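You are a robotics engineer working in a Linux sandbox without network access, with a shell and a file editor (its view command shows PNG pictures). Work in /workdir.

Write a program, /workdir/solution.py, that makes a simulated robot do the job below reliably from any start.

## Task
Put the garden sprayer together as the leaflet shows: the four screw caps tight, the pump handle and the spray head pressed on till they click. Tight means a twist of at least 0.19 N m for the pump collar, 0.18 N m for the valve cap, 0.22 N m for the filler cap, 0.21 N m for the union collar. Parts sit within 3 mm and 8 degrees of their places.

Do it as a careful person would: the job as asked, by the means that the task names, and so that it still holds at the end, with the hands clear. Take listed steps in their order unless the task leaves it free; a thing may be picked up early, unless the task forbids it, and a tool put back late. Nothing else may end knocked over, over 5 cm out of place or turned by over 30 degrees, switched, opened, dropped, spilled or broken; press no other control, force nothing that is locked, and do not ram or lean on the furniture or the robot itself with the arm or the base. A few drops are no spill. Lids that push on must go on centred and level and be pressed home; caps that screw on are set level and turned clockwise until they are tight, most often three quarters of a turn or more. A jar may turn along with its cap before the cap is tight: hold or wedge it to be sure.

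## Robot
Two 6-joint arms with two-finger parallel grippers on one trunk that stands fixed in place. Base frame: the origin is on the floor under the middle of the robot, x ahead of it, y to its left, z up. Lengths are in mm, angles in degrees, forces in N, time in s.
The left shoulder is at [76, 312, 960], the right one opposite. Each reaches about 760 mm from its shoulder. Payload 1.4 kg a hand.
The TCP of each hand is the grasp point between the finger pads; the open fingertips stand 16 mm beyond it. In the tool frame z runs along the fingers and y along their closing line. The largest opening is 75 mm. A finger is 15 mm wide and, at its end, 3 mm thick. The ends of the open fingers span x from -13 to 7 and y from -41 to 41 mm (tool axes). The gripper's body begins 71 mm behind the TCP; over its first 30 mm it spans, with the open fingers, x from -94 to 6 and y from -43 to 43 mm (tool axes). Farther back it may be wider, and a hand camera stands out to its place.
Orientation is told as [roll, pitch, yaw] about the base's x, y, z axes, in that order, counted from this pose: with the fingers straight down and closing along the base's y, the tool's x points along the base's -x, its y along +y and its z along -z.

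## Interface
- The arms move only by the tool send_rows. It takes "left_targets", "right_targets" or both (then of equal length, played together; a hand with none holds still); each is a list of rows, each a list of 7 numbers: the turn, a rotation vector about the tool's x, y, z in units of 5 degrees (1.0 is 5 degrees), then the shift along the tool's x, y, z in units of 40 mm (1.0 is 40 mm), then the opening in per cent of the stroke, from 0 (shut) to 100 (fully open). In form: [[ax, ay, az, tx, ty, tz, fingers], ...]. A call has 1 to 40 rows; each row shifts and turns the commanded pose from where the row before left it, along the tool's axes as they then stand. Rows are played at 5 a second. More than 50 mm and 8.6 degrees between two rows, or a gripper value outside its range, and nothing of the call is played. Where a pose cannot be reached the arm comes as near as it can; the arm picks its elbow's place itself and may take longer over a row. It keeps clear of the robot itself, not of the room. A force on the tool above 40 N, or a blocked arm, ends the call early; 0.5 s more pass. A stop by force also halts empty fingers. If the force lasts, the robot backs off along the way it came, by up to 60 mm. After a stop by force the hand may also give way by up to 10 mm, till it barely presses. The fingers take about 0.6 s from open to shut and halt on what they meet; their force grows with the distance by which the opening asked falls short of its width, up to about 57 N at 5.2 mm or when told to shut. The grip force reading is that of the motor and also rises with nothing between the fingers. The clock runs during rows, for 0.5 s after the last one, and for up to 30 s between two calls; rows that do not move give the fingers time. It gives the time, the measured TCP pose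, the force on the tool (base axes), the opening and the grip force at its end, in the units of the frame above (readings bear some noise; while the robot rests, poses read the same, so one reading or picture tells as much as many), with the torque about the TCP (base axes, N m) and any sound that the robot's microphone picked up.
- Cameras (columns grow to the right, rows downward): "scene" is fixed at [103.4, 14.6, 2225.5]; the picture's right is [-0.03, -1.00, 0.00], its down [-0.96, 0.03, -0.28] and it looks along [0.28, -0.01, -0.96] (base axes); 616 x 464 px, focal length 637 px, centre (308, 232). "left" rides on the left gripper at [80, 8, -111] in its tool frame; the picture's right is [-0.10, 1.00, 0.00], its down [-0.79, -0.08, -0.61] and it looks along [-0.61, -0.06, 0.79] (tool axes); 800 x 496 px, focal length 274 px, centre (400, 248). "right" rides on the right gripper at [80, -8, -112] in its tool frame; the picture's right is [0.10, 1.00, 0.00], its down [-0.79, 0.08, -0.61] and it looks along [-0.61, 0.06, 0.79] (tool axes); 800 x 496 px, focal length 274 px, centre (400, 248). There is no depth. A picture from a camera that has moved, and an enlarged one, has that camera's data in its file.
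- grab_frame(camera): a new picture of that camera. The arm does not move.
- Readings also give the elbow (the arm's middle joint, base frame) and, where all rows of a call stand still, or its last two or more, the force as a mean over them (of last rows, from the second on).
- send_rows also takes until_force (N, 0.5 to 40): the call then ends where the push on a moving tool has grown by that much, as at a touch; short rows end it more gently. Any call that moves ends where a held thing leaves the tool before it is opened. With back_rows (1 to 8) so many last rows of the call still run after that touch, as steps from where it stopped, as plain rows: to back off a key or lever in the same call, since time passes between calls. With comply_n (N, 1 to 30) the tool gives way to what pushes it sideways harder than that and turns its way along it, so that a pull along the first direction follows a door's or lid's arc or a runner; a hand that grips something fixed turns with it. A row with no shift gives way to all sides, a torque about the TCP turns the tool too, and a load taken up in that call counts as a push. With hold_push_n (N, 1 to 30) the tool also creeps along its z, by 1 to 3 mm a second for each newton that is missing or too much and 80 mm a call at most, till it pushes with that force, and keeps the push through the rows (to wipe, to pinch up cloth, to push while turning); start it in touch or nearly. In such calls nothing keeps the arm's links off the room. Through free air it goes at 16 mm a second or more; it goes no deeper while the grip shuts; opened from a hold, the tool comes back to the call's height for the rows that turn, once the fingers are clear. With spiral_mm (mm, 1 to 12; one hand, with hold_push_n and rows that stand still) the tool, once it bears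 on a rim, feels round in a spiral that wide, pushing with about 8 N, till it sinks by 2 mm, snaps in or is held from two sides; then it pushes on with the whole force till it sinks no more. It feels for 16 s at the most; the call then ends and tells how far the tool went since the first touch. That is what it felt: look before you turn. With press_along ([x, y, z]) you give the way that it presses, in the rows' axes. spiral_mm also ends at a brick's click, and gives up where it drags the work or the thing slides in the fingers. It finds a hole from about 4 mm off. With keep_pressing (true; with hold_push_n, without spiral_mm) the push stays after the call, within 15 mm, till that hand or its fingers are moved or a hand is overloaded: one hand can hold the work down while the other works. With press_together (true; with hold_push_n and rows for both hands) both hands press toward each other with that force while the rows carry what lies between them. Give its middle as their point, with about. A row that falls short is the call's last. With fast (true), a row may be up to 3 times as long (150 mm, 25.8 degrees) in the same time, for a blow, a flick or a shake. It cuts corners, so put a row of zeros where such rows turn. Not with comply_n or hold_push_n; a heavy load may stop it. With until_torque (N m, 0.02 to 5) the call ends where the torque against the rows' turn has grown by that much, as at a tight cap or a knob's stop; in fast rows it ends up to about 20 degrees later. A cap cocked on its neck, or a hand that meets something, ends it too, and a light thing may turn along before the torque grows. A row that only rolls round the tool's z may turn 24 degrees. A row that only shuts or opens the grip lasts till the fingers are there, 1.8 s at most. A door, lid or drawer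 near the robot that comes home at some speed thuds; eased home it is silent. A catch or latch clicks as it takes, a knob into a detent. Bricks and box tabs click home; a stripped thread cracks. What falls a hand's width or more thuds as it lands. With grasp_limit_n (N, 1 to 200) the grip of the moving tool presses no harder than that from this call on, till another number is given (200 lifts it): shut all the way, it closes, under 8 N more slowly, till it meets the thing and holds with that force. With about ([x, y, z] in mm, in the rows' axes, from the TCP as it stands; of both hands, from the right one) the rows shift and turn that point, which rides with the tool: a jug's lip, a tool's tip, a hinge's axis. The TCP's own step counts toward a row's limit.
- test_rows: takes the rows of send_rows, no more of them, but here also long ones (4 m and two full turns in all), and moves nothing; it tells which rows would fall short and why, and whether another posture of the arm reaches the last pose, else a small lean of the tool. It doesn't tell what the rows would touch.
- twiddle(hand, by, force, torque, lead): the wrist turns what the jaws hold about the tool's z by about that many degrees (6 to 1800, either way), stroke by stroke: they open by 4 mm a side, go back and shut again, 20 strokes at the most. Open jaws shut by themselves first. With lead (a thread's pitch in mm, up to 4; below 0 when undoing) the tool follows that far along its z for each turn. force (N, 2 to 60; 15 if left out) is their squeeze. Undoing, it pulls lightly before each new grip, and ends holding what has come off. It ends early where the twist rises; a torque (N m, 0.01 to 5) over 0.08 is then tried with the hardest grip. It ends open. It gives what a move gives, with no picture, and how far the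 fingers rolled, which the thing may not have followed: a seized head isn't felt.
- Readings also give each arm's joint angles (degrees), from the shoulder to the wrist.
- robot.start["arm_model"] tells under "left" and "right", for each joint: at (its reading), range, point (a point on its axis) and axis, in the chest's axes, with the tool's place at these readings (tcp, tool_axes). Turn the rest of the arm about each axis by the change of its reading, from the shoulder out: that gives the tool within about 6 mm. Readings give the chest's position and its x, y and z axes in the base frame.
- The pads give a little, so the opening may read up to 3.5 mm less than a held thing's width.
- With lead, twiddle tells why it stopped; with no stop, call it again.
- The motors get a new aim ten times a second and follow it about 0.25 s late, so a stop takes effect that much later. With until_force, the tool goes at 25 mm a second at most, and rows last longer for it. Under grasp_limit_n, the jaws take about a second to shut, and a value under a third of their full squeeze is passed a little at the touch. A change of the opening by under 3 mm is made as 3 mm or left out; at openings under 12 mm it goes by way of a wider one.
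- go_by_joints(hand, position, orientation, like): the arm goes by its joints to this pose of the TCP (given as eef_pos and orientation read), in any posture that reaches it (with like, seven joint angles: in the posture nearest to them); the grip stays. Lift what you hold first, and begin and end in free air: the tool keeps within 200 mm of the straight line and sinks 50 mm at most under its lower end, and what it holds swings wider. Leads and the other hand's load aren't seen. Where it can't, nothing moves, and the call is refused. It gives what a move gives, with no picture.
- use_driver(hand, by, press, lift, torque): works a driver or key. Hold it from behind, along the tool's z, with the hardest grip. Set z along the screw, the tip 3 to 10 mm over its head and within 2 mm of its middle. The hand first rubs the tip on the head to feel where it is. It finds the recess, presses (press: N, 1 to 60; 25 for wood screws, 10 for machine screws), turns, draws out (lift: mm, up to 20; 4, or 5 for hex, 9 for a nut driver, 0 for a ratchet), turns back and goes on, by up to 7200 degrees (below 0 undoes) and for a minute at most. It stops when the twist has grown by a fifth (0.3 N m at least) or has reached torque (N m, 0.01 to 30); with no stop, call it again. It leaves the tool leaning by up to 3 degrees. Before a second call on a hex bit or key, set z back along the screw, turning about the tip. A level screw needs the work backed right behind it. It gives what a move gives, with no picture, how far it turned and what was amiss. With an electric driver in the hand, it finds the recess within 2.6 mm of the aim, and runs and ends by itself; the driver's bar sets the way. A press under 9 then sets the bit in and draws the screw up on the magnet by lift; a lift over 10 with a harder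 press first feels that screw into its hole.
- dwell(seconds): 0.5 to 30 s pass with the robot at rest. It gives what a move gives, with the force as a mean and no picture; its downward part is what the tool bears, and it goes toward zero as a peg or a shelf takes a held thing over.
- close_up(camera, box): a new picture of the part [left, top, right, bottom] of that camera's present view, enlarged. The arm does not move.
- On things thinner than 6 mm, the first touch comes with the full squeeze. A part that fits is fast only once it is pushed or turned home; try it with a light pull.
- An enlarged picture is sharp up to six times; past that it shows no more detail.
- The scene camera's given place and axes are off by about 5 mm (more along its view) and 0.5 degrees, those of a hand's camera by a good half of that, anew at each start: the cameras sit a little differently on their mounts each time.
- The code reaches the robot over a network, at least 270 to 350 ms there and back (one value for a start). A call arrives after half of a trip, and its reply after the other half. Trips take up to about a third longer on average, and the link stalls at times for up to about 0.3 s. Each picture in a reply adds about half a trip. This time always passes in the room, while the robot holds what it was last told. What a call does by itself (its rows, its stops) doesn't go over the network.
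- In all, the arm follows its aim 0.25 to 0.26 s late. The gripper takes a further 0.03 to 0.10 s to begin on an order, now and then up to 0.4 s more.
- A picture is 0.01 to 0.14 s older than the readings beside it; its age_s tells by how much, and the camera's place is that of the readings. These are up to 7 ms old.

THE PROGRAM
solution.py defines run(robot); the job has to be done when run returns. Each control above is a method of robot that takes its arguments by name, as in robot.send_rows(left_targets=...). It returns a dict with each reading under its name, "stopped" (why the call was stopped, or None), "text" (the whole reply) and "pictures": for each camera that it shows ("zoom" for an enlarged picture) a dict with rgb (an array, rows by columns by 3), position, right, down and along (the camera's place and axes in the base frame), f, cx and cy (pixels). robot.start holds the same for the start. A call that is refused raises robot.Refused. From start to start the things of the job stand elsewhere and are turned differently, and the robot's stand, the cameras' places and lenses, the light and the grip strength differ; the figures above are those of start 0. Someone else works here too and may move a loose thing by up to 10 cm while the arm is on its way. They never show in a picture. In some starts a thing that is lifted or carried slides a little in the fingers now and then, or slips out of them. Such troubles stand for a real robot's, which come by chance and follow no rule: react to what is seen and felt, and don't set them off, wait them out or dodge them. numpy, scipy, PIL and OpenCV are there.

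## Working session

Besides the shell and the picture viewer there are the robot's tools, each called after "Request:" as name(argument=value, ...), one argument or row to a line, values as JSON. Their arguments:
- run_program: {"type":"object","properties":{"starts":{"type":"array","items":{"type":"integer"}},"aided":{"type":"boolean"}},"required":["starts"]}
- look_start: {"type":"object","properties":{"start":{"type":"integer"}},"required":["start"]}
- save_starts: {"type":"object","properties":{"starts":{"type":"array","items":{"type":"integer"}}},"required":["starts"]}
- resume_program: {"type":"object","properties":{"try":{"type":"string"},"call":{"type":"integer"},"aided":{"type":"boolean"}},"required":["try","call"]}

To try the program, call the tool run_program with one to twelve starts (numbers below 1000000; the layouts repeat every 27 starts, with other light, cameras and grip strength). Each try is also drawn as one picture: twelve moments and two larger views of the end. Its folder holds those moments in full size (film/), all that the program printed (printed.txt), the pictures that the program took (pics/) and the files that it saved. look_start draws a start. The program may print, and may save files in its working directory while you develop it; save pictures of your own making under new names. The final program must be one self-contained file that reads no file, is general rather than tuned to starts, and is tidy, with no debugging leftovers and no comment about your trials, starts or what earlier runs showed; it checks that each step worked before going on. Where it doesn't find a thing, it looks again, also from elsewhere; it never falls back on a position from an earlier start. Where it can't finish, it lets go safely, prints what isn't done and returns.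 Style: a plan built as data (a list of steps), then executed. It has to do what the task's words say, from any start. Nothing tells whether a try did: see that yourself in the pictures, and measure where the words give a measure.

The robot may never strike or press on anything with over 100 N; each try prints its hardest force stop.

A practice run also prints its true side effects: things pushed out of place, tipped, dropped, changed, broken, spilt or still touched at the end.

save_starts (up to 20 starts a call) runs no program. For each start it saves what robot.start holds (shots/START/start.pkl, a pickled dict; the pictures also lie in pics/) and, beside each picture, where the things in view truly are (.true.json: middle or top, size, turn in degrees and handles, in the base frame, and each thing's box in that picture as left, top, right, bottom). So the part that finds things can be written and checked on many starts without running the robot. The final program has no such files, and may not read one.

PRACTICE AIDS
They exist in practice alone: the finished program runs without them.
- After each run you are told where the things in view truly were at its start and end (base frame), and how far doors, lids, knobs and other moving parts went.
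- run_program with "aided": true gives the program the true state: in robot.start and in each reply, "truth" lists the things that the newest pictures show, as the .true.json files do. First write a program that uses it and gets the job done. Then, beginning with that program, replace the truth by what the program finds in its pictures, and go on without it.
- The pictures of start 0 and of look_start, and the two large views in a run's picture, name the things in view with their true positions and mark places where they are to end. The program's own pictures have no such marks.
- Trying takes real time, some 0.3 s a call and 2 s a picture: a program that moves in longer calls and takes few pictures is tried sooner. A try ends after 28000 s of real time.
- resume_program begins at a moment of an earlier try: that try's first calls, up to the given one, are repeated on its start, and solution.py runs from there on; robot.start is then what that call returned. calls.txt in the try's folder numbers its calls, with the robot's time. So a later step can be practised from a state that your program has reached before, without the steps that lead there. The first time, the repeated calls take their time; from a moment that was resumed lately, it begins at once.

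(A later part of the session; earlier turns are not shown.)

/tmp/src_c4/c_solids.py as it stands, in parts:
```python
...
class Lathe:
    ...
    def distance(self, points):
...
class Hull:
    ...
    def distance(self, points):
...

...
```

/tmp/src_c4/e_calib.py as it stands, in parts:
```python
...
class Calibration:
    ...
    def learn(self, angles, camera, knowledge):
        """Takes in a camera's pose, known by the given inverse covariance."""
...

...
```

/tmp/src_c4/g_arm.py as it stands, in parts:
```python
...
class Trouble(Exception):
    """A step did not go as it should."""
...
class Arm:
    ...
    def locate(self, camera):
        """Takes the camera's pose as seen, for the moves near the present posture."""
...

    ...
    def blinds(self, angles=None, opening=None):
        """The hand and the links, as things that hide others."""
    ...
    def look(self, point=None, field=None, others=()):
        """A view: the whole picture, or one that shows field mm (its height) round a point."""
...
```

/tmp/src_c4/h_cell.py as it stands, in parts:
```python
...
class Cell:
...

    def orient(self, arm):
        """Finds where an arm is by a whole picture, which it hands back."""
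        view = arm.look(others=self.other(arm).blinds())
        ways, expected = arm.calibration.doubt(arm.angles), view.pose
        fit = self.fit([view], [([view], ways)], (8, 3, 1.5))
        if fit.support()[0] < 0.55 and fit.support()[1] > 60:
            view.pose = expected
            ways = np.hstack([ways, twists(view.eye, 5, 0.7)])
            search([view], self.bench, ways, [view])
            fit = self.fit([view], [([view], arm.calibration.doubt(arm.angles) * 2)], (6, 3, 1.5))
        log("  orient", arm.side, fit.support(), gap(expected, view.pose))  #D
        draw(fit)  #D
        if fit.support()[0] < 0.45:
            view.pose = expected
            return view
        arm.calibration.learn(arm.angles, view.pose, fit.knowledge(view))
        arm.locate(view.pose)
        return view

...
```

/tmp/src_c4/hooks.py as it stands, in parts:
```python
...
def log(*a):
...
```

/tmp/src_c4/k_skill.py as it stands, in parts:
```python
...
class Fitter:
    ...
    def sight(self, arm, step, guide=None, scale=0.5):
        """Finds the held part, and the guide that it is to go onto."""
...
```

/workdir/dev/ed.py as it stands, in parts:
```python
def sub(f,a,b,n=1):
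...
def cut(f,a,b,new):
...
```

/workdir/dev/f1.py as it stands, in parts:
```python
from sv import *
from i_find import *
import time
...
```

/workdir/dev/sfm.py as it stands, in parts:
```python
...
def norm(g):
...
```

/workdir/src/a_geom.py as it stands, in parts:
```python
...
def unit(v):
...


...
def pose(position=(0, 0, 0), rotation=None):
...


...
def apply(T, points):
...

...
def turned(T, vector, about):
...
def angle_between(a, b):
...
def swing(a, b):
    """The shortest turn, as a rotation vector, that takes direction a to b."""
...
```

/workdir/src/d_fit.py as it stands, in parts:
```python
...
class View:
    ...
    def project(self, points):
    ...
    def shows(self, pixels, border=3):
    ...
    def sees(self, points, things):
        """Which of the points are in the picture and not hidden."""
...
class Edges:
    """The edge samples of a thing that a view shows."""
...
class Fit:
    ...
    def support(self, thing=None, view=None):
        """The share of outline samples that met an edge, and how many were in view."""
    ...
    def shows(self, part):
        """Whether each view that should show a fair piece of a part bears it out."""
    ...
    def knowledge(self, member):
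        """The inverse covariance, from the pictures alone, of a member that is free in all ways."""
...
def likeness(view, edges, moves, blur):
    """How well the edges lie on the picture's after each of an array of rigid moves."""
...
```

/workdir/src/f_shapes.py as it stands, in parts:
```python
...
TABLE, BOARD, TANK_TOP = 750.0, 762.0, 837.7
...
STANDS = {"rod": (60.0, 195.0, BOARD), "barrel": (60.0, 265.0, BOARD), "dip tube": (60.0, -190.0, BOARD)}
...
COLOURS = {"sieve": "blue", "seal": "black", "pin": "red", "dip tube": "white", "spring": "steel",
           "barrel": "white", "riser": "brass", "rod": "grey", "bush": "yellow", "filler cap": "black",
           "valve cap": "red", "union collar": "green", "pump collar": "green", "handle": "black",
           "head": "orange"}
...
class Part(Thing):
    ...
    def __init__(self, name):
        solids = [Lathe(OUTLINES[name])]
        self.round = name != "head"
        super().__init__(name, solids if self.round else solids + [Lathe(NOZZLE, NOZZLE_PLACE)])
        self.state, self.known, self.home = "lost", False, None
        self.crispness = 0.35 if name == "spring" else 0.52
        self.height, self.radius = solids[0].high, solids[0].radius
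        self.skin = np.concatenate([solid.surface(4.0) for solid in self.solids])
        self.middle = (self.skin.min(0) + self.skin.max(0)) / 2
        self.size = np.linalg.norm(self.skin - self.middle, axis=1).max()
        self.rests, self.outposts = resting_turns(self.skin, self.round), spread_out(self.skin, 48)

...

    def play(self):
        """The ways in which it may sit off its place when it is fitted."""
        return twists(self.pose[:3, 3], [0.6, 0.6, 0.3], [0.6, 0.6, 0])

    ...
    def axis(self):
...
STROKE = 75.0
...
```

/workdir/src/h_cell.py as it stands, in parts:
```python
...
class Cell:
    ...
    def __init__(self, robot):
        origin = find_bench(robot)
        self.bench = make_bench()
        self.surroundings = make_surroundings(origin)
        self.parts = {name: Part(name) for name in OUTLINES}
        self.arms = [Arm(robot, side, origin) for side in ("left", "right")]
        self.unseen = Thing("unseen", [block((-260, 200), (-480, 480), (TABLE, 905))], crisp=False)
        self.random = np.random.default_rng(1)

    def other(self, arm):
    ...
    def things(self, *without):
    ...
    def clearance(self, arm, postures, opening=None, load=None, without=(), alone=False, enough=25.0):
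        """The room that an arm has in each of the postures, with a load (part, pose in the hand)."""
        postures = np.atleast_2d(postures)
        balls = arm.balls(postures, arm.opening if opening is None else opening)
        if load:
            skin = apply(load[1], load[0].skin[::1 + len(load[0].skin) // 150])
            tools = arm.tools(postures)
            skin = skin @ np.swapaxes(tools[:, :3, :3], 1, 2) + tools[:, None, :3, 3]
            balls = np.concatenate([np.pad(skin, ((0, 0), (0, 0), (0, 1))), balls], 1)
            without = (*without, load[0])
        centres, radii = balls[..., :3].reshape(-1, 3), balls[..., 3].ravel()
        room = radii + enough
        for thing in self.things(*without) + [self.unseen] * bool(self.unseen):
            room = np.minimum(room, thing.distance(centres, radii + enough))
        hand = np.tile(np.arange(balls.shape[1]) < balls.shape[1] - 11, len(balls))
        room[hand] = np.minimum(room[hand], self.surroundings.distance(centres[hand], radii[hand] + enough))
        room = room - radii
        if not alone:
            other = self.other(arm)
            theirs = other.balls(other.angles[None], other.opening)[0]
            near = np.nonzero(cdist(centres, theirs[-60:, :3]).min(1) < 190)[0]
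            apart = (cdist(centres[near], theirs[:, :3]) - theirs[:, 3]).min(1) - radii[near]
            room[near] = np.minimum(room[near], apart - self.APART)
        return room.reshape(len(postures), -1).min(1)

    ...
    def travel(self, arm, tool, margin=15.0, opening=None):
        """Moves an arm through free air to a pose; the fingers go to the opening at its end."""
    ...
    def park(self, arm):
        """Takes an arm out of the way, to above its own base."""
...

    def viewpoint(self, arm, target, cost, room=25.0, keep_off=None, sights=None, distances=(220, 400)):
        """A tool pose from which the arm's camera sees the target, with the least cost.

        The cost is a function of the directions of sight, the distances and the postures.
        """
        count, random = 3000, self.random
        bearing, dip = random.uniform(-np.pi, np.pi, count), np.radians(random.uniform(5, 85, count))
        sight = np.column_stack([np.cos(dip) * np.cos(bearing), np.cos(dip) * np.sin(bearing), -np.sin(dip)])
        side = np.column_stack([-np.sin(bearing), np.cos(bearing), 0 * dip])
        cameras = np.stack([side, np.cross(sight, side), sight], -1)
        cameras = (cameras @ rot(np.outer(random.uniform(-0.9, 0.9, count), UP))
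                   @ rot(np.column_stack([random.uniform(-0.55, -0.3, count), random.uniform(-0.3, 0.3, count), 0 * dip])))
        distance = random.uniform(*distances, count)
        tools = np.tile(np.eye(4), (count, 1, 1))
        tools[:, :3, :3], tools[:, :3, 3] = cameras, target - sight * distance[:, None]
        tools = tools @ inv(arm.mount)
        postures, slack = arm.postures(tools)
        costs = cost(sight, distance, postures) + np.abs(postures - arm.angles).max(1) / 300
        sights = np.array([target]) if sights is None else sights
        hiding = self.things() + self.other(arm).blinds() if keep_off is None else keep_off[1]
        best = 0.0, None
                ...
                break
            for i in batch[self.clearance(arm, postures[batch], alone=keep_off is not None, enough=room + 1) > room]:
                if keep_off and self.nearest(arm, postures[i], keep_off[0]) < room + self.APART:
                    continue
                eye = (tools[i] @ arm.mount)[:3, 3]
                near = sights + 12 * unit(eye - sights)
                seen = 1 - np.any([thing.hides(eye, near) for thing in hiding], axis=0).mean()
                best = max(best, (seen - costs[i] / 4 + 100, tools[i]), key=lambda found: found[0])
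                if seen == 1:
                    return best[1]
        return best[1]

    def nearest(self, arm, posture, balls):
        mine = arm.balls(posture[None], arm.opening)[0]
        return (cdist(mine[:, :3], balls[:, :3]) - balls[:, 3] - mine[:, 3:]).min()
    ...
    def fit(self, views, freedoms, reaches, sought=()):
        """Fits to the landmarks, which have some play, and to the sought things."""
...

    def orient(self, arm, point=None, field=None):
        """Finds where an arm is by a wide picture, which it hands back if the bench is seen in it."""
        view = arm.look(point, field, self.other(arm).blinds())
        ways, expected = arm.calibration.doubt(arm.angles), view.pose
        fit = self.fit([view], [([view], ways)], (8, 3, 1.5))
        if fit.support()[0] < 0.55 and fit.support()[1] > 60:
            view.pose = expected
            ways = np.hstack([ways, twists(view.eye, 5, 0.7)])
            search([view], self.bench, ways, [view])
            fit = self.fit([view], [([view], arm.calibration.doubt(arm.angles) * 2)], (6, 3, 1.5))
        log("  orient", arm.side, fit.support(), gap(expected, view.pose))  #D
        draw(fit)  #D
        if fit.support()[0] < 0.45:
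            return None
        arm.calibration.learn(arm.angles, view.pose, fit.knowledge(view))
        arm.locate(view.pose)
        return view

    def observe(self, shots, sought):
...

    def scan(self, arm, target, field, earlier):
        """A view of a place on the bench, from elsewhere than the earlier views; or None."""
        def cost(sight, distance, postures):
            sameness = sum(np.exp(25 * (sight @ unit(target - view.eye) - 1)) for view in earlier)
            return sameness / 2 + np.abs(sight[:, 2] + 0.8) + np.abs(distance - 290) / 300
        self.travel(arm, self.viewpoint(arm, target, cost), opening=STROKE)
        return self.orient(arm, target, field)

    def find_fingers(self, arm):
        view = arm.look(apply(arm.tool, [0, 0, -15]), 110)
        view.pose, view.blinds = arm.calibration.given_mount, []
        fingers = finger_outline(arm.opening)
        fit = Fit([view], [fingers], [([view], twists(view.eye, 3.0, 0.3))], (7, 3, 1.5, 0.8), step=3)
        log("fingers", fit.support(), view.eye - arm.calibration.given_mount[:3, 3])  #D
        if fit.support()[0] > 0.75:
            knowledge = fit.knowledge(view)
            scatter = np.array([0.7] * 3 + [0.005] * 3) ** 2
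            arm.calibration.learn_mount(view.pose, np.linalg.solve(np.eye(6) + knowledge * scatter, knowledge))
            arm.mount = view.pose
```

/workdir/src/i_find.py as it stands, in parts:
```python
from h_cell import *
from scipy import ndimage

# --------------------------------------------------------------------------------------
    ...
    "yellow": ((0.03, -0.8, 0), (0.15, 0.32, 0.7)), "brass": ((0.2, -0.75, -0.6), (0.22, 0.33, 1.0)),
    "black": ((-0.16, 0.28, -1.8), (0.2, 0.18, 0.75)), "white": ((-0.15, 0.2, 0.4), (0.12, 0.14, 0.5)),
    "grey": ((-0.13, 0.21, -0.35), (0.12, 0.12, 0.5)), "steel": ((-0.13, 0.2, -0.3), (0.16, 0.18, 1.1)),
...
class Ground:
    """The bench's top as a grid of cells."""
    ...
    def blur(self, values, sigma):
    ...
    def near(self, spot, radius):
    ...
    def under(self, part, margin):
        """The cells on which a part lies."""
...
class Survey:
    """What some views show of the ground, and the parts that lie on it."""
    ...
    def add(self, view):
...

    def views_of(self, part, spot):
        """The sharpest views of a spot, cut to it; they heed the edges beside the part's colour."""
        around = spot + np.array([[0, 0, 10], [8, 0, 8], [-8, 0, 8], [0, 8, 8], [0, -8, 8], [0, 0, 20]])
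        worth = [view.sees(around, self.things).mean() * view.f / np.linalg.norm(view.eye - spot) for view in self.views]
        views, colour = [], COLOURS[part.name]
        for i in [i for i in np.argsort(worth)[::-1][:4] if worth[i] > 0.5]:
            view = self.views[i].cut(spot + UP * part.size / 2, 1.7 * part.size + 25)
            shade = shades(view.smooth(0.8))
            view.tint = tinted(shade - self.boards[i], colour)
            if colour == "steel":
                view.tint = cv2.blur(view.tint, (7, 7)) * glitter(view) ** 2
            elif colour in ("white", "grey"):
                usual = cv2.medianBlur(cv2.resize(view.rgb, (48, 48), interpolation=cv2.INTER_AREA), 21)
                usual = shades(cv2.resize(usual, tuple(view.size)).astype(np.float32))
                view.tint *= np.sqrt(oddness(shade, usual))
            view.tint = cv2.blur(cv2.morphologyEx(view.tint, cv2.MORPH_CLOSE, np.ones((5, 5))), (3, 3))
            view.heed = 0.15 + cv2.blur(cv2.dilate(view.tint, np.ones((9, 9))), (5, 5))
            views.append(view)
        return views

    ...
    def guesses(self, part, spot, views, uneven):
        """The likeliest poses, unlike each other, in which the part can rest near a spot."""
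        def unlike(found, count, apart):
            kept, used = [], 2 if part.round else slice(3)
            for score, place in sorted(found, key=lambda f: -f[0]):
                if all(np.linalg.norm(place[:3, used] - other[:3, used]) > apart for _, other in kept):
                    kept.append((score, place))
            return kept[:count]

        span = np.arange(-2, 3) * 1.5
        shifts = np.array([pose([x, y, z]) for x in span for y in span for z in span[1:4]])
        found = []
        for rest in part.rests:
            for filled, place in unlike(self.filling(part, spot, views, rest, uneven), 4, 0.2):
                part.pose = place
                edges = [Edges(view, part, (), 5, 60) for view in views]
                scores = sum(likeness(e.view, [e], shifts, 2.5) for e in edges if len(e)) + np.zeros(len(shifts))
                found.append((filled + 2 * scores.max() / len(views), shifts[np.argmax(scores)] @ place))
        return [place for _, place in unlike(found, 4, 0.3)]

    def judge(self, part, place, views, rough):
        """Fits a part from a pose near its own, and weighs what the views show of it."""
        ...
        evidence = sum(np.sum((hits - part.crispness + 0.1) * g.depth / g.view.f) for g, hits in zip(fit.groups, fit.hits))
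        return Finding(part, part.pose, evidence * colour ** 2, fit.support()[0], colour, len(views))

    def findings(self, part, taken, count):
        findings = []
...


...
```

View /tmp/a.png

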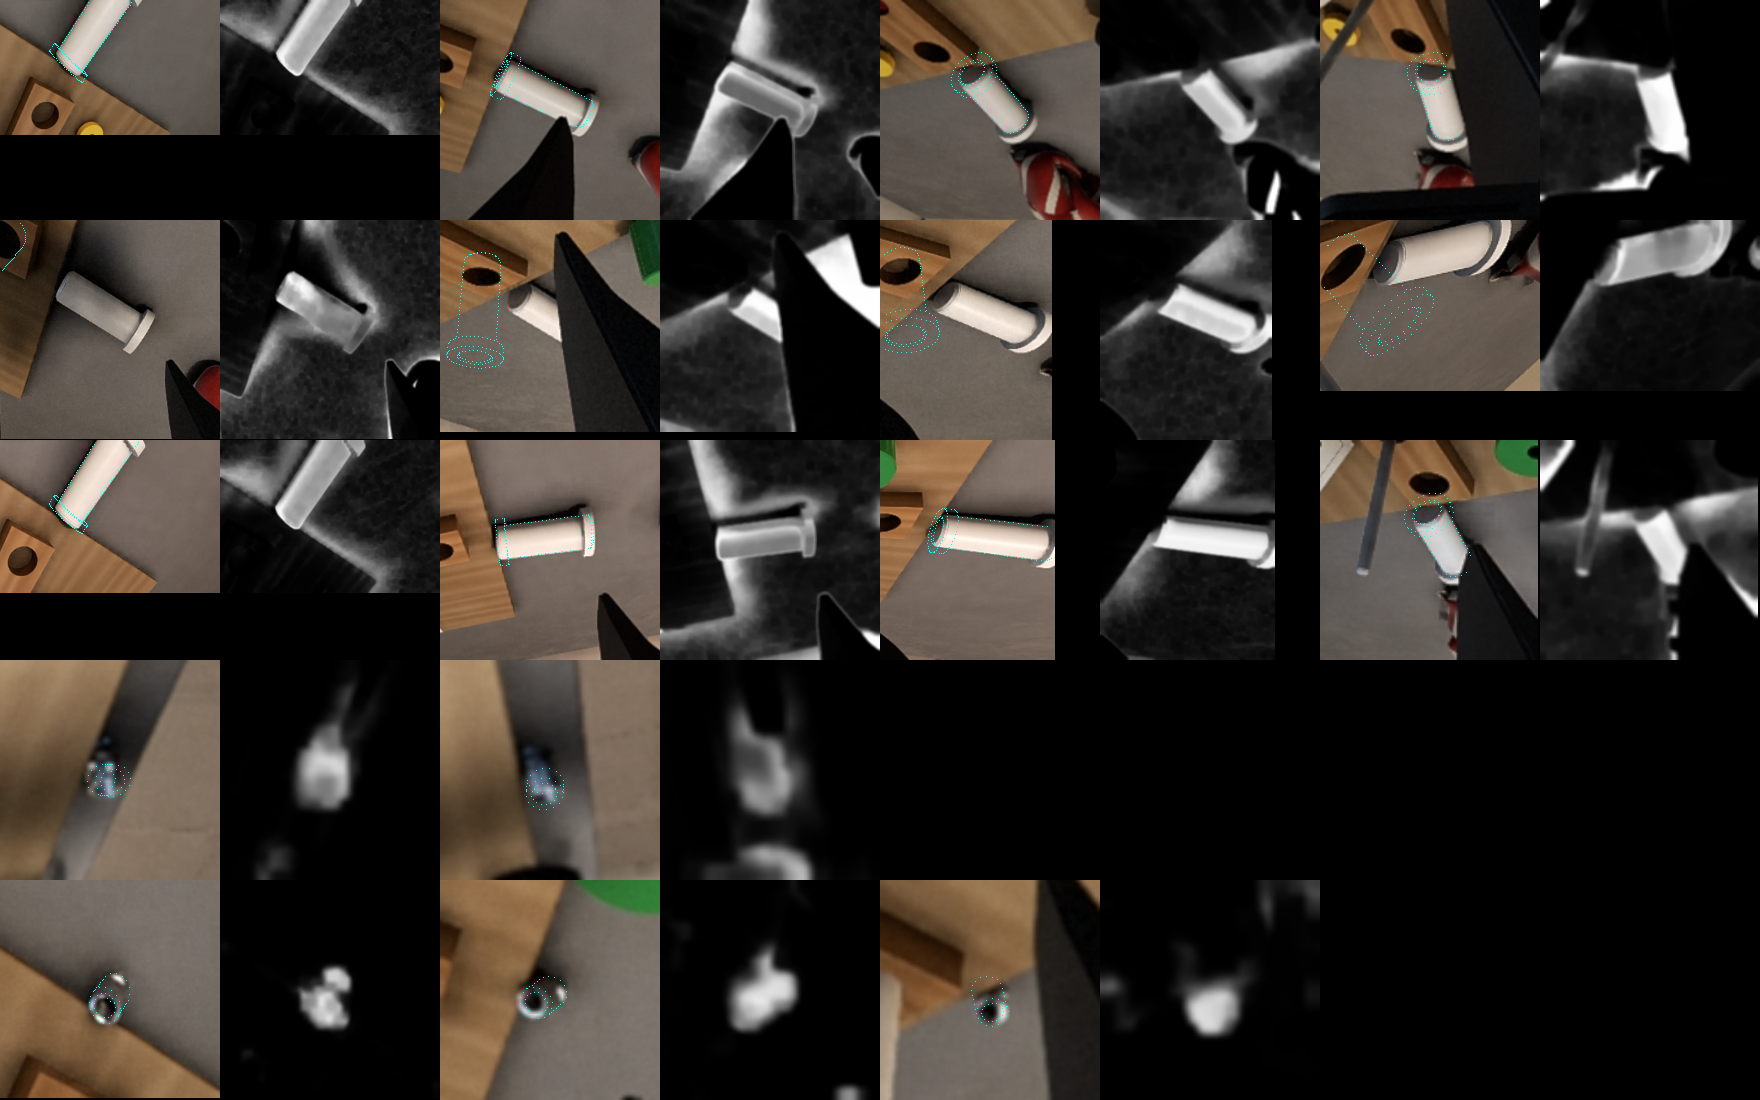

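```bash
cd /workdir/dev; python - <<'E'
from ed import *
sub('src/i_find.py','"white": ((-0.15, 0.2, 0.4), (0.12, 0.14, 0.5))','"white": ((-0.15, 0.2, 0.55), (0.12, 0.14, 0.6))')
sub('src/i_find.py','''                part.pose = place
                edges = [Edges(view, part, (), 5, 60) for view in views]
                scores = sum(likeness(e.view, [e], shifts, 2.5) for e in edges if len(e)) + np.zeros(len(shifts))
                found.append((filled + 2 * scores.max() / len(views), shifts[np.argmax(scores)] @ place))
        return [place for _, place in unlike(found, 4, 0.3)]
''','''                lying = part.round and abs(place[2, 2]) < 0.6
                for part.pose in [place] + lying * [turned(place, np.pi * UP, apply(place, part.middle))]:
                    edges = [Edges(view, part, (), 5, 60) for view in views]
                    scores = sum(likeness(e.view, [e], shifts, 2.5) for e in edges if len(e)) + np.zeros(len(shifts))
                    found.append((filled + 2 * scores.max() / len(views), shifts[np.argmax(scores)] @ part.pose))
        return [place for _, place in unlike(found, 5, 0.3)]
''')
sub('src/i_find.py','''        return Finding(part, part.pose, evidence * colour ** 2, fit.support()[0], colour, len(views))
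''','''        sharp = [unit(part.centre - view.eye) for view in views if fit.support(view=view)[1] > 15
                 and part.size * view.f / np.linalg.norm(part.centre - view.eye) > 21]
        parallax = max((angle_between(a, b) for a in sharp for b in sharp), default=0)
        return Finding(part, part.pose, evidence * colour ** 2, fit.support()[0] - part.crispness, colour, parallax)
''')
cut('src/i_find.py','    def findings(',None,'''    def findings(self, part, expected, spots):
        """What speaks for the part being in the expected poses or, failing that, at the spots."""
        findings = []
        for place in expected:
            views = self.views_of(part, apply(place, part.middle))
            findings += [self.judge(part, place, views, True)] if views else []
        for spot in spots:
            if any(finding.sure for finding in findings):
                break
            views = self.views_of(part, spot)
            uneven = np.ptp(self.ground.points[self.ground.near(spot, part.size + 4), 2]) > 1
            for place in self.guesses(part, spot, views, uneven) if views else ():
                findings.append(self.judge(part, place, views, uneven))
        return findings


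class Finding(namedtuple("Finding", "part pose evidence surplus colour parallax")):
    """A pose that a part may have. The surplus is the share of its outline seen beyond what is needed."""

    @property
    def fair(self):
        return self.surplus > 0.06 and self.colour > 0.33 and self.evidence > 0 and self.parallax > 12

    @property
    def sure(self):
        return self.surplus > 0.26 and self.colour > 0.45 and self.parallax > 20


class Finder:
    """Looks for the lost parts with the hands' cameras."""

    def __init__(self, cell):
        self.cell, self.ground = cell, Ground(cell.bench)

    def lost(self):
        return [part for part in self.cell.parts.values() if part.state == "lost"]

    def search(self, wanted, views=()):
        """Looks first where the wanted parts were last, then round there, then all over the bench."""
        cell, ground = self.cell, self.ground
        survey, inspected = Survey(ground, cell.things()), []
        for view in views:
            survey.add(view)
        last = {part: [part.pose] * part.placed + [pose(STANDS[name]) for name in STANDS if name == part.name]
                for part in self.lost()}
        for part in wanted:
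            if part.placed:
                self.inspect(survey, part, part.centre)
        self.accept(survey, last, 0, inspected)
        x, y, _ = ground.points.T
        bench = (x < 185) & (np.abs(y) < 410)
        around = np.any([ground.near(part.centre, 135) if part.placed else bench for part in wanted], axis=0)
        for region, cover in ((around, 1.3), (bench, 1.3), (ground.open, 2.6)):
            if all(part.state != "lost" for part in wanted):
                return
            self.sweep(survey, region * np.maximum(cover - survey.cover, 0), cover)
            self.accept(survey, last, 3, inspected)
            for part in wanted * 3:
                spots = survey.spots(part, self.taken(inspected, part), 1) if part.state == "lost" else []
                for spot in spots:
                    self.inspect(survey, part, spot + UP * min(part.size / 2, 15))
                    inspected.append((part, spot))
                    self.accept(survey, last, 0, inspected)

    def scan(self, survey, target, field, earlier):
        arm = self.cell.arms[int(target[1] < 0)]
        for arm in (arm, self.cell.other(arm)):
            try:
                return survey.add(self.cell.scan(arm, target, field, earlier))
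            except Trouble as trouble:
                log("scan", trouble)  #D
                self.cell.park(arm)

    def sweep(self, survey, need, cover):
        """Takes views of the ground where it has been seen least."""
        need = need * self.ground.open
        for _ in range(10):
            lack = self.ground.blur(np.minimum(need, np.maximum(cover - survey.cover, 0)), 35)
            target = self.ground.points[np.argmax(lack * self.ground.open)]
            if lack.max() < 0.12:
                return
            log("sweep", target, lack.max())  #D
            earlier = [view for view in survey.views if view.sees(target[None] + 9 * UP, survey.things)[0]]
            self.scan(survey, target + 12 * UP, 320, earlier)
            need = need * np.where(self.ground.near(target, 70), 0.4, 1)

    def inspect(self, survey, part, target):
        """Takes two close views of a place."""
        log("inspect", part.name, target)  #D
        first = len(survey.views)
        for _ in range(2):
            self.scan(survey, target, 3 * part.size + 70, survey.views[first:])

    def taken(self, inspected=(), part=None):
        """The cells on which known parts lie, or where a part has been looked for in vain."""
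        cells = [self.ground.under(p, 7) for p in self.cell.parts.values() if p.state == "loose"]
        cells += [self.ground.near(spot, part.size + 8) for p, spot in inspected if p is part]
        return np.any(cells + [~self.ground.open], axis=0)

    def accept(self, survey, last, count, inspected):
        """Takes the best findings for true, while they are sure or have been seen from near."""
        while True:
            findings, taken, before = [], self.taken(), len(self.lost())
            for part in self.lost():
                place = part.pose
                spots = [spot for p, spot in inspected[-1:] if COLOURS[p.name] == COLOURS[part.name]]
                findings += survey.findings(part, last[part], spots + survey.spots(part, taken, count))
                part.pose = place
            claimed = []
            for finding in sorted(findings, key=lambda f: -f.evidence):
                part, centre = finding.part, apply(finding.pose, finding.part.middle)
                rivals = [other for other in claimed if other[0] is part or np.linalg.norm(other[1] - centre) < 15]
                claimed += [] if rivals else [(part, centre)]
                closely = survey.closely(part, centre)
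                if not rivals: log("  finding", part.name, centre, angle_between(finding.pose[:3, 2], UP), np.array(finding[2:]), closely)  #D
                if not rivals and (finding.sure or finding.fair and closely) and not self.clashes(part, finding.pose):
                    part.pose, part.state, part.placed = self.settled(part, finding.pose), "loose", True
                    survey.things.append(part)
            if len(self.lost()) in (0, before):
                return

    def clashes(self, part, place):
        """Whether a part in this pose would lie deep inside another or under the table."""
        skin = apply(place, part.skin)
        return skin[:, 2].min() < TABLE - 4 or any(
            np.mean(other.distance(skin, 3.0) < 1.5) > 0.3 for other in self.cell.parts.values() if other.state == "loose")

    def settled(self, part, place):
        """A pose as found, made to lie on the ground where that is level."""
        part.pose = place
        if part.reversible and part.axis[2] < 0:
            part.pose = part.reversed(place)
        levels = self.ground.points[self.ground.under(part, 3), 2]
        if len(levels) and np.ptp(levels) < 1 and part.round:
            for rest in part.rests:
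                wanted = unit(part.axis * [1, 1, 0]) * np.sqrt(max(1 - rest[2, 2] ** 2, 0)) + UP * rest[2, 2]
                laid = part.laid(rot(swing(part.axis, wanted)) @ part.pose[:3, :3], np.array([*part.centre[:2], levels[0]]))
                if angle_between(part.axis, wanted) < 7 and abs(apply(laid, part.middle)[2] - part.centre[2]) < 3:
                    return laid
        return part.pose
''')
sub('src/i_find.py','''    def views_of(self''','''    def closely(self, part, point):
        """Whether two of the views are close ones of a part at a point."""
        return sum(view.shows(view.project(point)[0]) and view.f / np.linalg.norm(view.eye - point)
                   > 0.7 * view.size[1] / (3 * part.size + 70) for view in self.views) > 1

    def views_of(self''')
sub('src/f_shapes.py','''        self.state, self.known, self.home = "lost", False, None
''','''        self.state, self.placed, self.known, self.home = "lost", False, False, None
        self.reversible = name in ("seal", "spring")
''')
sub('src/f_shapes.py','''    def play(self):''','''    def reversed(self, place):
        """The pose in which it lies end for end."""
        return place @ pose(UP * self.height, np.diag([1.0, -1, -1]))

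    def play(self):''')
cut('src/h_cell.py','    def scan(self','    def find_fingers','''    def scan(self, arm, target, field, earlier):
        """A view of a place on the bench, from elsewhere than the earlier views."""
        def cost(sight, distance, postures):
            sameness = sum(np.exp(12 * (sight @ unit(target - view.eye) - 1)) for view in earlier)
            return sameness / 1.5 + np.abs(sight[:, 2] + 0.82) + np.abs(distance - 290) / 300
        self.travel(arm, self.viewpoint(arm, target, cost, raised=0.25), opening=STROKE)
        self.orient(arm)
        return arm.look(target, field, self.other(arm).blinds())

''')
sub('src/h_cell.py','''    def orient(self, arm, point=None, field=None):
        """Finds where an arm is by a wide picture, which it hands back if the bench is seen in it."""
        view = arm.look(point, field, self.other(arm).blinds())
''','''    def orient(self, arm):
        """Finds where an arm is by a whole picture, if that shows enough of the bench."""
        view = arm.look(others=self.other(arm).blinds())
''')
sub('src/h_cell.py','''        if fit.support()[0] < 0.45:
            return None
        arm.calibration.learn(arm.angles, view.pose, fit.knowledge(view))
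        arm.locate(view.pose)
        return view
''','''        if fit.support()[0] > 0.45:
            arm.calibration.learn(arm.angles, view.pose, fit.knowledge(view))
            arm.locate(view.pose)
''')
sub('src/h_cell.py','sights=None, distances=(220, 400)):','sights=None, raised=0.42):')
sub('src/h_cell.py','random.uniform(-0.55, -0.3, count)','random.uniform(-0.12, 0.12, count) - raised')
sub('src/h_cell.py','random.uniform(*distances, count)','random.uniform(220, 400, count)')
sub('src/h_cell.py','''                if seen == 1:
                    return best[1]
        return best[1]
''','''                if seen == 1:
                    return best[1]
        if best[1] is None:
            raise Trouble(f"the {arm.side} arm has no place to look from")
        return best[1]
''')
sub('src/h_cell.py','''        for thing in self.things(*without) + [self.unseen] * bool(self.unseen):''','''        unseen = [self.unseen] * self.wary
        for thing in self.things(*without) + unseen:''')
sub('src/h_cell.py','''        self.random = np.random.default_rng(1)''','''        self.random, self.wary = np.random.default_rng(1), True''')
sub('src/j_grasp.py','from h_cell import *','from i_find import *')
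sub('src/i_find.py','from scipy import ndimage\n','')
E
grep -n "fingers" ../runs/023_*/log.txt | awk -F'fingers' '{print $2}' | cut -c1-60 | sed -E 's/([0-9]\.[0-9]{2})[0-9]+/\1/g' | tr '\n' ' '
```

```text
 (0.98, 272) [ 1.15 -3.04 -8.09]  (0.97, 272) [1.51 1.76 3.78]  (0.96, 268) [-1.03 -5.46 -0.16]  (0.97, 272) [-2.3   1.33  4.58]  (0.98, 272) [ 1.81 -2.62 -0.73]  (0.98, 272) [ 2.71  1.59 -0.23]  (0.98, 272) [-2.75 -2.59  2.06]  (0.96, 272) [ 1.78  1.19 -2.15]  (0.98, 272) [ 3.1   0.33 -3.29]  (0.99, 272) [ 1.65  2.54 -3.86]  (0.98, 272) [-0.57  1.49 -3.36]  (1.0, 272) [ 0.3   3.14 -0.17]  (0.98, 272) [ 1.92  0.44 -4.3 ]  (0.95, 272) [-0.48  2.04 -1.99]  (0.99, 272) [ 0.5  -2.01  0.44]  (0.97, 272) [ 1.5  -0.51  2.74]  (0.97, 272) [ 1.87 -0.69 -2.35]  (0.98, 272) [-0.57 -1.08  3.05]  (0.98, 272) [-4.24 -1.77  2.5 ]  (0.99, 272) [ 4.75  2.19 -5.66]  (1.0, 272) [ 4.11 -1.24 -3.07]  (0.98, 272) [ 2.71  2.64 -0.67]  (0.98, 272) [ 2.18 -1.66  2.58]  (0.55, 270) [-2.5  -0.58  7.98]  (0.52, 271) [-1.45 -1.49  7.46]  (0.55, 270) [-2.34 -0.78  7.72]  (0.54, 262) [-4.21 -0.12 11.29]  (0.62, 268) [-2.98 -0.47  8.71]  (0.61, 265) [-3.66 -0.18  9.62]  (0.98, 272) [ 6.4  -3.29 -4.86] 
```

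```bash
cd /workdir; ls; wc -l src/*.py dev/*.py; cat src/a_geom.py src/b_chain.py
```

```text
dev
mont.py
pics
runs
shots
solution.py
src
start0
    92 src/a_geom.py
    90 src/b_chain.py
   207 src/c_solids.py
   268 src/d_fit.py
    88 src/e_calib.py
   219 src/f_shapes.py
   236 src/g_arm.py
   311 src/h_cell.py
    32 src/hooks.py
   343 src/i_find.py
   146 src/j_grasp.py
   210 src/k_skill.py
    44 dev/col.py
    45 dev/drv.py
     4 dev/ed.py
    34 dev/exp1.py
    19 dev/f1.py
    16 dev/f2.py
    11 dev/f3.py
    17 dev/f4.py
    33 dev/fake.py
     8 dev/fr1.py
    24 dev/fr2.py
    24 dev/fr3.py
    12 dev/fr4.py
    12 dev/fr5.py
    15 dev/fr6.py
    17 dev/fr7.py
    15 dev/mos.py
    41 dev/pfit.py
    15 dev/pl.py
    49 dev/rb.py
    76 dev/sfm.py
     9 dev/sv.py
    20 dev/t1.py
     6 dev/t10.py
    45 dev/t11.py
    20 dev/t12.py
    57 dev/t13.py
    15 dev/t14.py
    36 dev/t15.py
    13 dev/t16.py
    25 dev/t17.py
    10 dev/t18.py
    12 dev/t2.py
     9 dev/t20.py
    14 dev/t3.py
    21 dev/t4.py
    31 dev/t5.py
    20 dev/t6.py
    17 dev/t7.py
    24 dev/t8.py
    29 dev/t9.py
    27 dev/viz.py
  3233 total
from collections import namedtuple

import numpy as np
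from scipy.spatial.transform import Rotation

# --------------------------------------------------------------------------------------
# Geometry helpers. A pose is a 4 x 4 matrix; lengths are in mm.
# --------------------------------------------------------------------------------------

UP = np.array([0.0, 0.0, 1.0])
TOOL_DOWN = np.diag([-1.0, 1.0, -1.0])


def unit(v):
    v = np.asarray(v, float)
    return v / np.maximum(np.linalg.norm(v, axis=-1, keepdims=True), 1e-12)


def rot(vector):
    return Rotation.from_rotvec(np.asarray(vector, float)).as_matrix()


def rotvec(matrix):
    return Rotation.from_matrix(matrix).as_rotvec()


def pose(position=(0, 0, 0), rotation=None):
    T = np.eye(4)
    T[:3, 3] = position
    if rotation is not None:
        T[:3, :3] = rotation
    return T


def inv(T):
    return pose(-T[:3, :3].T @ T[:3, 3], T[:3, :3].T)


def apply(T, points):
    return np.asarray(points, float) @ T[:3, :3].T + T[:3, 3]


def shifted(T, by):
    return pose(by) @ T


def turned(T, vector, about):
    R = rot(vector)
    return pose(about - R @ about, R) @ T


def angle_between(a, b):
    return float(np.degrees(np.arctan2(np.linalg.norm(np.cross(a, b)), np.dot(a, b))))


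def swing(a, b):
    """The shortest turn, as a rotation vector, that takes direction a to b."""
    return unit(np.cross(a, b)) * np.radians(angle_between(a, b))


def wrap(degrees):
    return (degrees + 180.0) % 360.0 - 180.0


def axis_pose(origin, axis, side=None):
    """A pose whose z is the axis and whose x points toward side."""
    z = unit(axis)
    if side is None:
        side = np.array([1.0, 0, 0]) if abs(z[0]) < 0.9 else np.array([0, 1.0, 0])
    y = unit(np.cross(z, side))
    return pose(origin, np.column_stack([np.cross(y, z), y, z]))


def tool_axes(yaw, tilt):
    """Tool axes with a level closing line; the fingers lean by tilt toward the heading yaw."""
    yaw, tilt = np.broadcast_arrays(np.radians(yaw), np.radians(tilt))
    cy, sy, ct, st = np.cos(yaw), np.sin(yaw), np.cos(tilt), np.sin(tilt)
    x = np.stack([-ct * cy, -ct * sy, -st], -1)
    y = np.stack([-sy, cy, 0 * cy], -1)
    z = np.stack([st * cy, st * sy, -ct], -1)
    return np.stack([x, y, z], -1)


def blend(A, B, share):
    turn = rotvec(B[:3, :3] @ A[:3, :3].T)
    return pose(A[:3, 3] + share * (B[:3, 3] - A[:3, 3]), rot(share * turn) @ A[:3, :3])


def gap(A, B):
    """Distance in mm and angle in degrees between two poses."""
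    return (float(np.linalg.norm(A[:3, 3] - B[:3, 3])),
            float(np.degrees(np.linalg.norm(rotvec(A[:3, :3].T @ B[:3, :3])))))
from a_geom import *

# --------------------------------------------------------------------------------------
# Arm kinematics
# --------------------------------------------------------------------------------------


class Chain:
    """Closed-form kinematics of one arm, with its measures taken from the arm model.

    Its six angles are: heading, shoulder, elbow, wrist pitch, wrist yaw and roll, in degrees;
    with all of them zero the arm stands straight up.
    """

    JOINTS = [0, 1, 3, 4, 5, 6]

    def __init__(self, model, chest):
        points = np.array(model["point"])[self.JOINTS] + chest
        axes = np.array(model["axis"])[self.JOINTS]
        tool = pose(np.array(model["tcp"]) + chest, np.array(model["tool_axes"]).T)
        x, z = tool[:3, 0], tool[:3, 2]
        wrist = points[5] + z * np.dot(points[4] - points[5], z)
        self.base = np.array([points[0, 0], points[0, 1], points[1, 2]])
        self.shoulder = np.linalg.norm(points[1] - self.base)
        self.upper = np.linalg.norm(points[2] - points[1])
        self.fore = np.linalg.norm(points[3] - points[2])
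        self.neck = np.linalg.norm(wrist - points[3])
        self.hand = np.array([np.dot(tool[:3, 3] - wrist, x), 0, np.dot(tool[:3, 3] - wrist, z)])
        angles = self.solve(tool[None])[0][0]
        signs = np.sign(np.sum(self.frames(angles)[1] * axes, axis=1))
        span = np.array(model["range"])[self.JOINTS] - np.array(model["at"])[self.JOINTS, None]
        self.limits = np.sort(angles[:, None] + signs[:, None] * span, axis=1)

    def solve(self, tools):
        """Angles for an array of tool poses, and by how many mm the arm is short of stretched."""
        R, z = tools[:, :3, :3], tools[:, :3, 2]
        wrist = tools[:, :3, 3] - R @ self.hand - self.base
        heading = np.arctan2(wrist[:, 1], wrist[:, 0])
        out = np.stack([np.cos(heading), np.sin(heading), 0 * heading], 1)
        side = np.stack([-out[:, 1], out[:, 0], 0 * heading], 1)
        pitch = np.arctan2(np.sum(z * out, 1), z[:, 2]) % (2 * np.pi)
        yaw = np.arcsin(np.clip(np.sum(z * side, 1), -1, 1))
        ahead = out * np.cos(pitch)[:, None] - UP * np.sin(pitch)[:, None]
        roll = np.arctan2(-np.sum(ahead * R[:, :, 1], 1), np.sum(ahead * R[:, :, 0], 1))
        r = np.hypot(wrist[:, 0], wrist[:, 1]) - self.shoulder - self.neck * np.sin(pitch)
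        h = wrist[:, 2] - self.neck * np.cos(pitch)
        far = np.hypot(r, h)
        cosine = (far ** 2 - self.upper ** 2 - self.fore ** 2) / (2 * self.upper * self.fore)
        elbow = np.arccos(np.clip(cosine, -1, 1))
        lean = np.arctan2(r, h) - np.arctan2(self.fore * np.sin(elbow),
                                             self.upper + self.fore * np.cos(elbow))
        angles = np.stack([heading, lean, elbow, pitch - lean - elbow, yaw, roll], 1)
        return np.degrees(angles), self.upper + self.fore - far

    def slack(self, tools):
        """How far each pose is from the nearest limit of the arm, in degrees or mm."""
        angles, spare = self.solve(tools)
        room = np.minimum(angles - self.limits[:, 0], self.limits[:, 1] - angles).min(axis=1)
        return np.minimum(room, spare)

    def angles(self, tool):
        return self.solve(tool[None])[0][0]

    def frames(self, angles):
        """Joint points, joint axes and the tool pose; angles may be an array of postures."""
        q = np.radians(np.asarray(angles, float))
        heading, yaw, roll = q[..., 0, None], q[..., 4, None], q[..., 5, None]
        zero = 0 * heading
        out = np.concatenate([np.cos(heading), np.sin(heading), zero], -1)
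        side = np.concatenate([-np.sin(heading), np.cos(heading), zero], -1)
        leans = np.cumsum(q[..., 1:4], -1)[..., None]
        links = out[..., None, :] * np.sin(leans) + UP * np.cos(leans)
        base = self.base + zero
        shoulder = base + self.shoulder * out
        elbow = shoulder + self.upper * links[..., 0, :]
        bend = elbow + self.fore * links[..., 1, :]
        wrist = bend + self.neck * links[..., 2, :]
        ahead = np.cross(side, links[..., 2, :])
        z = links[..., 2, :] * np.cos(yaw) + side * np.sin(yaw)
        x = ahead * np.cos(roll) + np.cross(z, ahead) * np.sin(roll)
        tool = np.zeros(q.shape[:-1] + (4, 4))
        tool[..., :3, :3] = np.stack([x, np.cross(z, x), z], -1)
        tool[..., :3, 3] = wrist + tool[..., :3, :3] @ self.hand
        tool[..., 3, 3] = 1
        points = np.stack([base, shoulder, elbow, bend, wrist, wrist], -2)
        axes = np.stack([UP + zero, side, side, side, -ahead, z], -2)
        return points, axes, tool

    def tool(self, angles):
        return self.frames(angles)[2]
```

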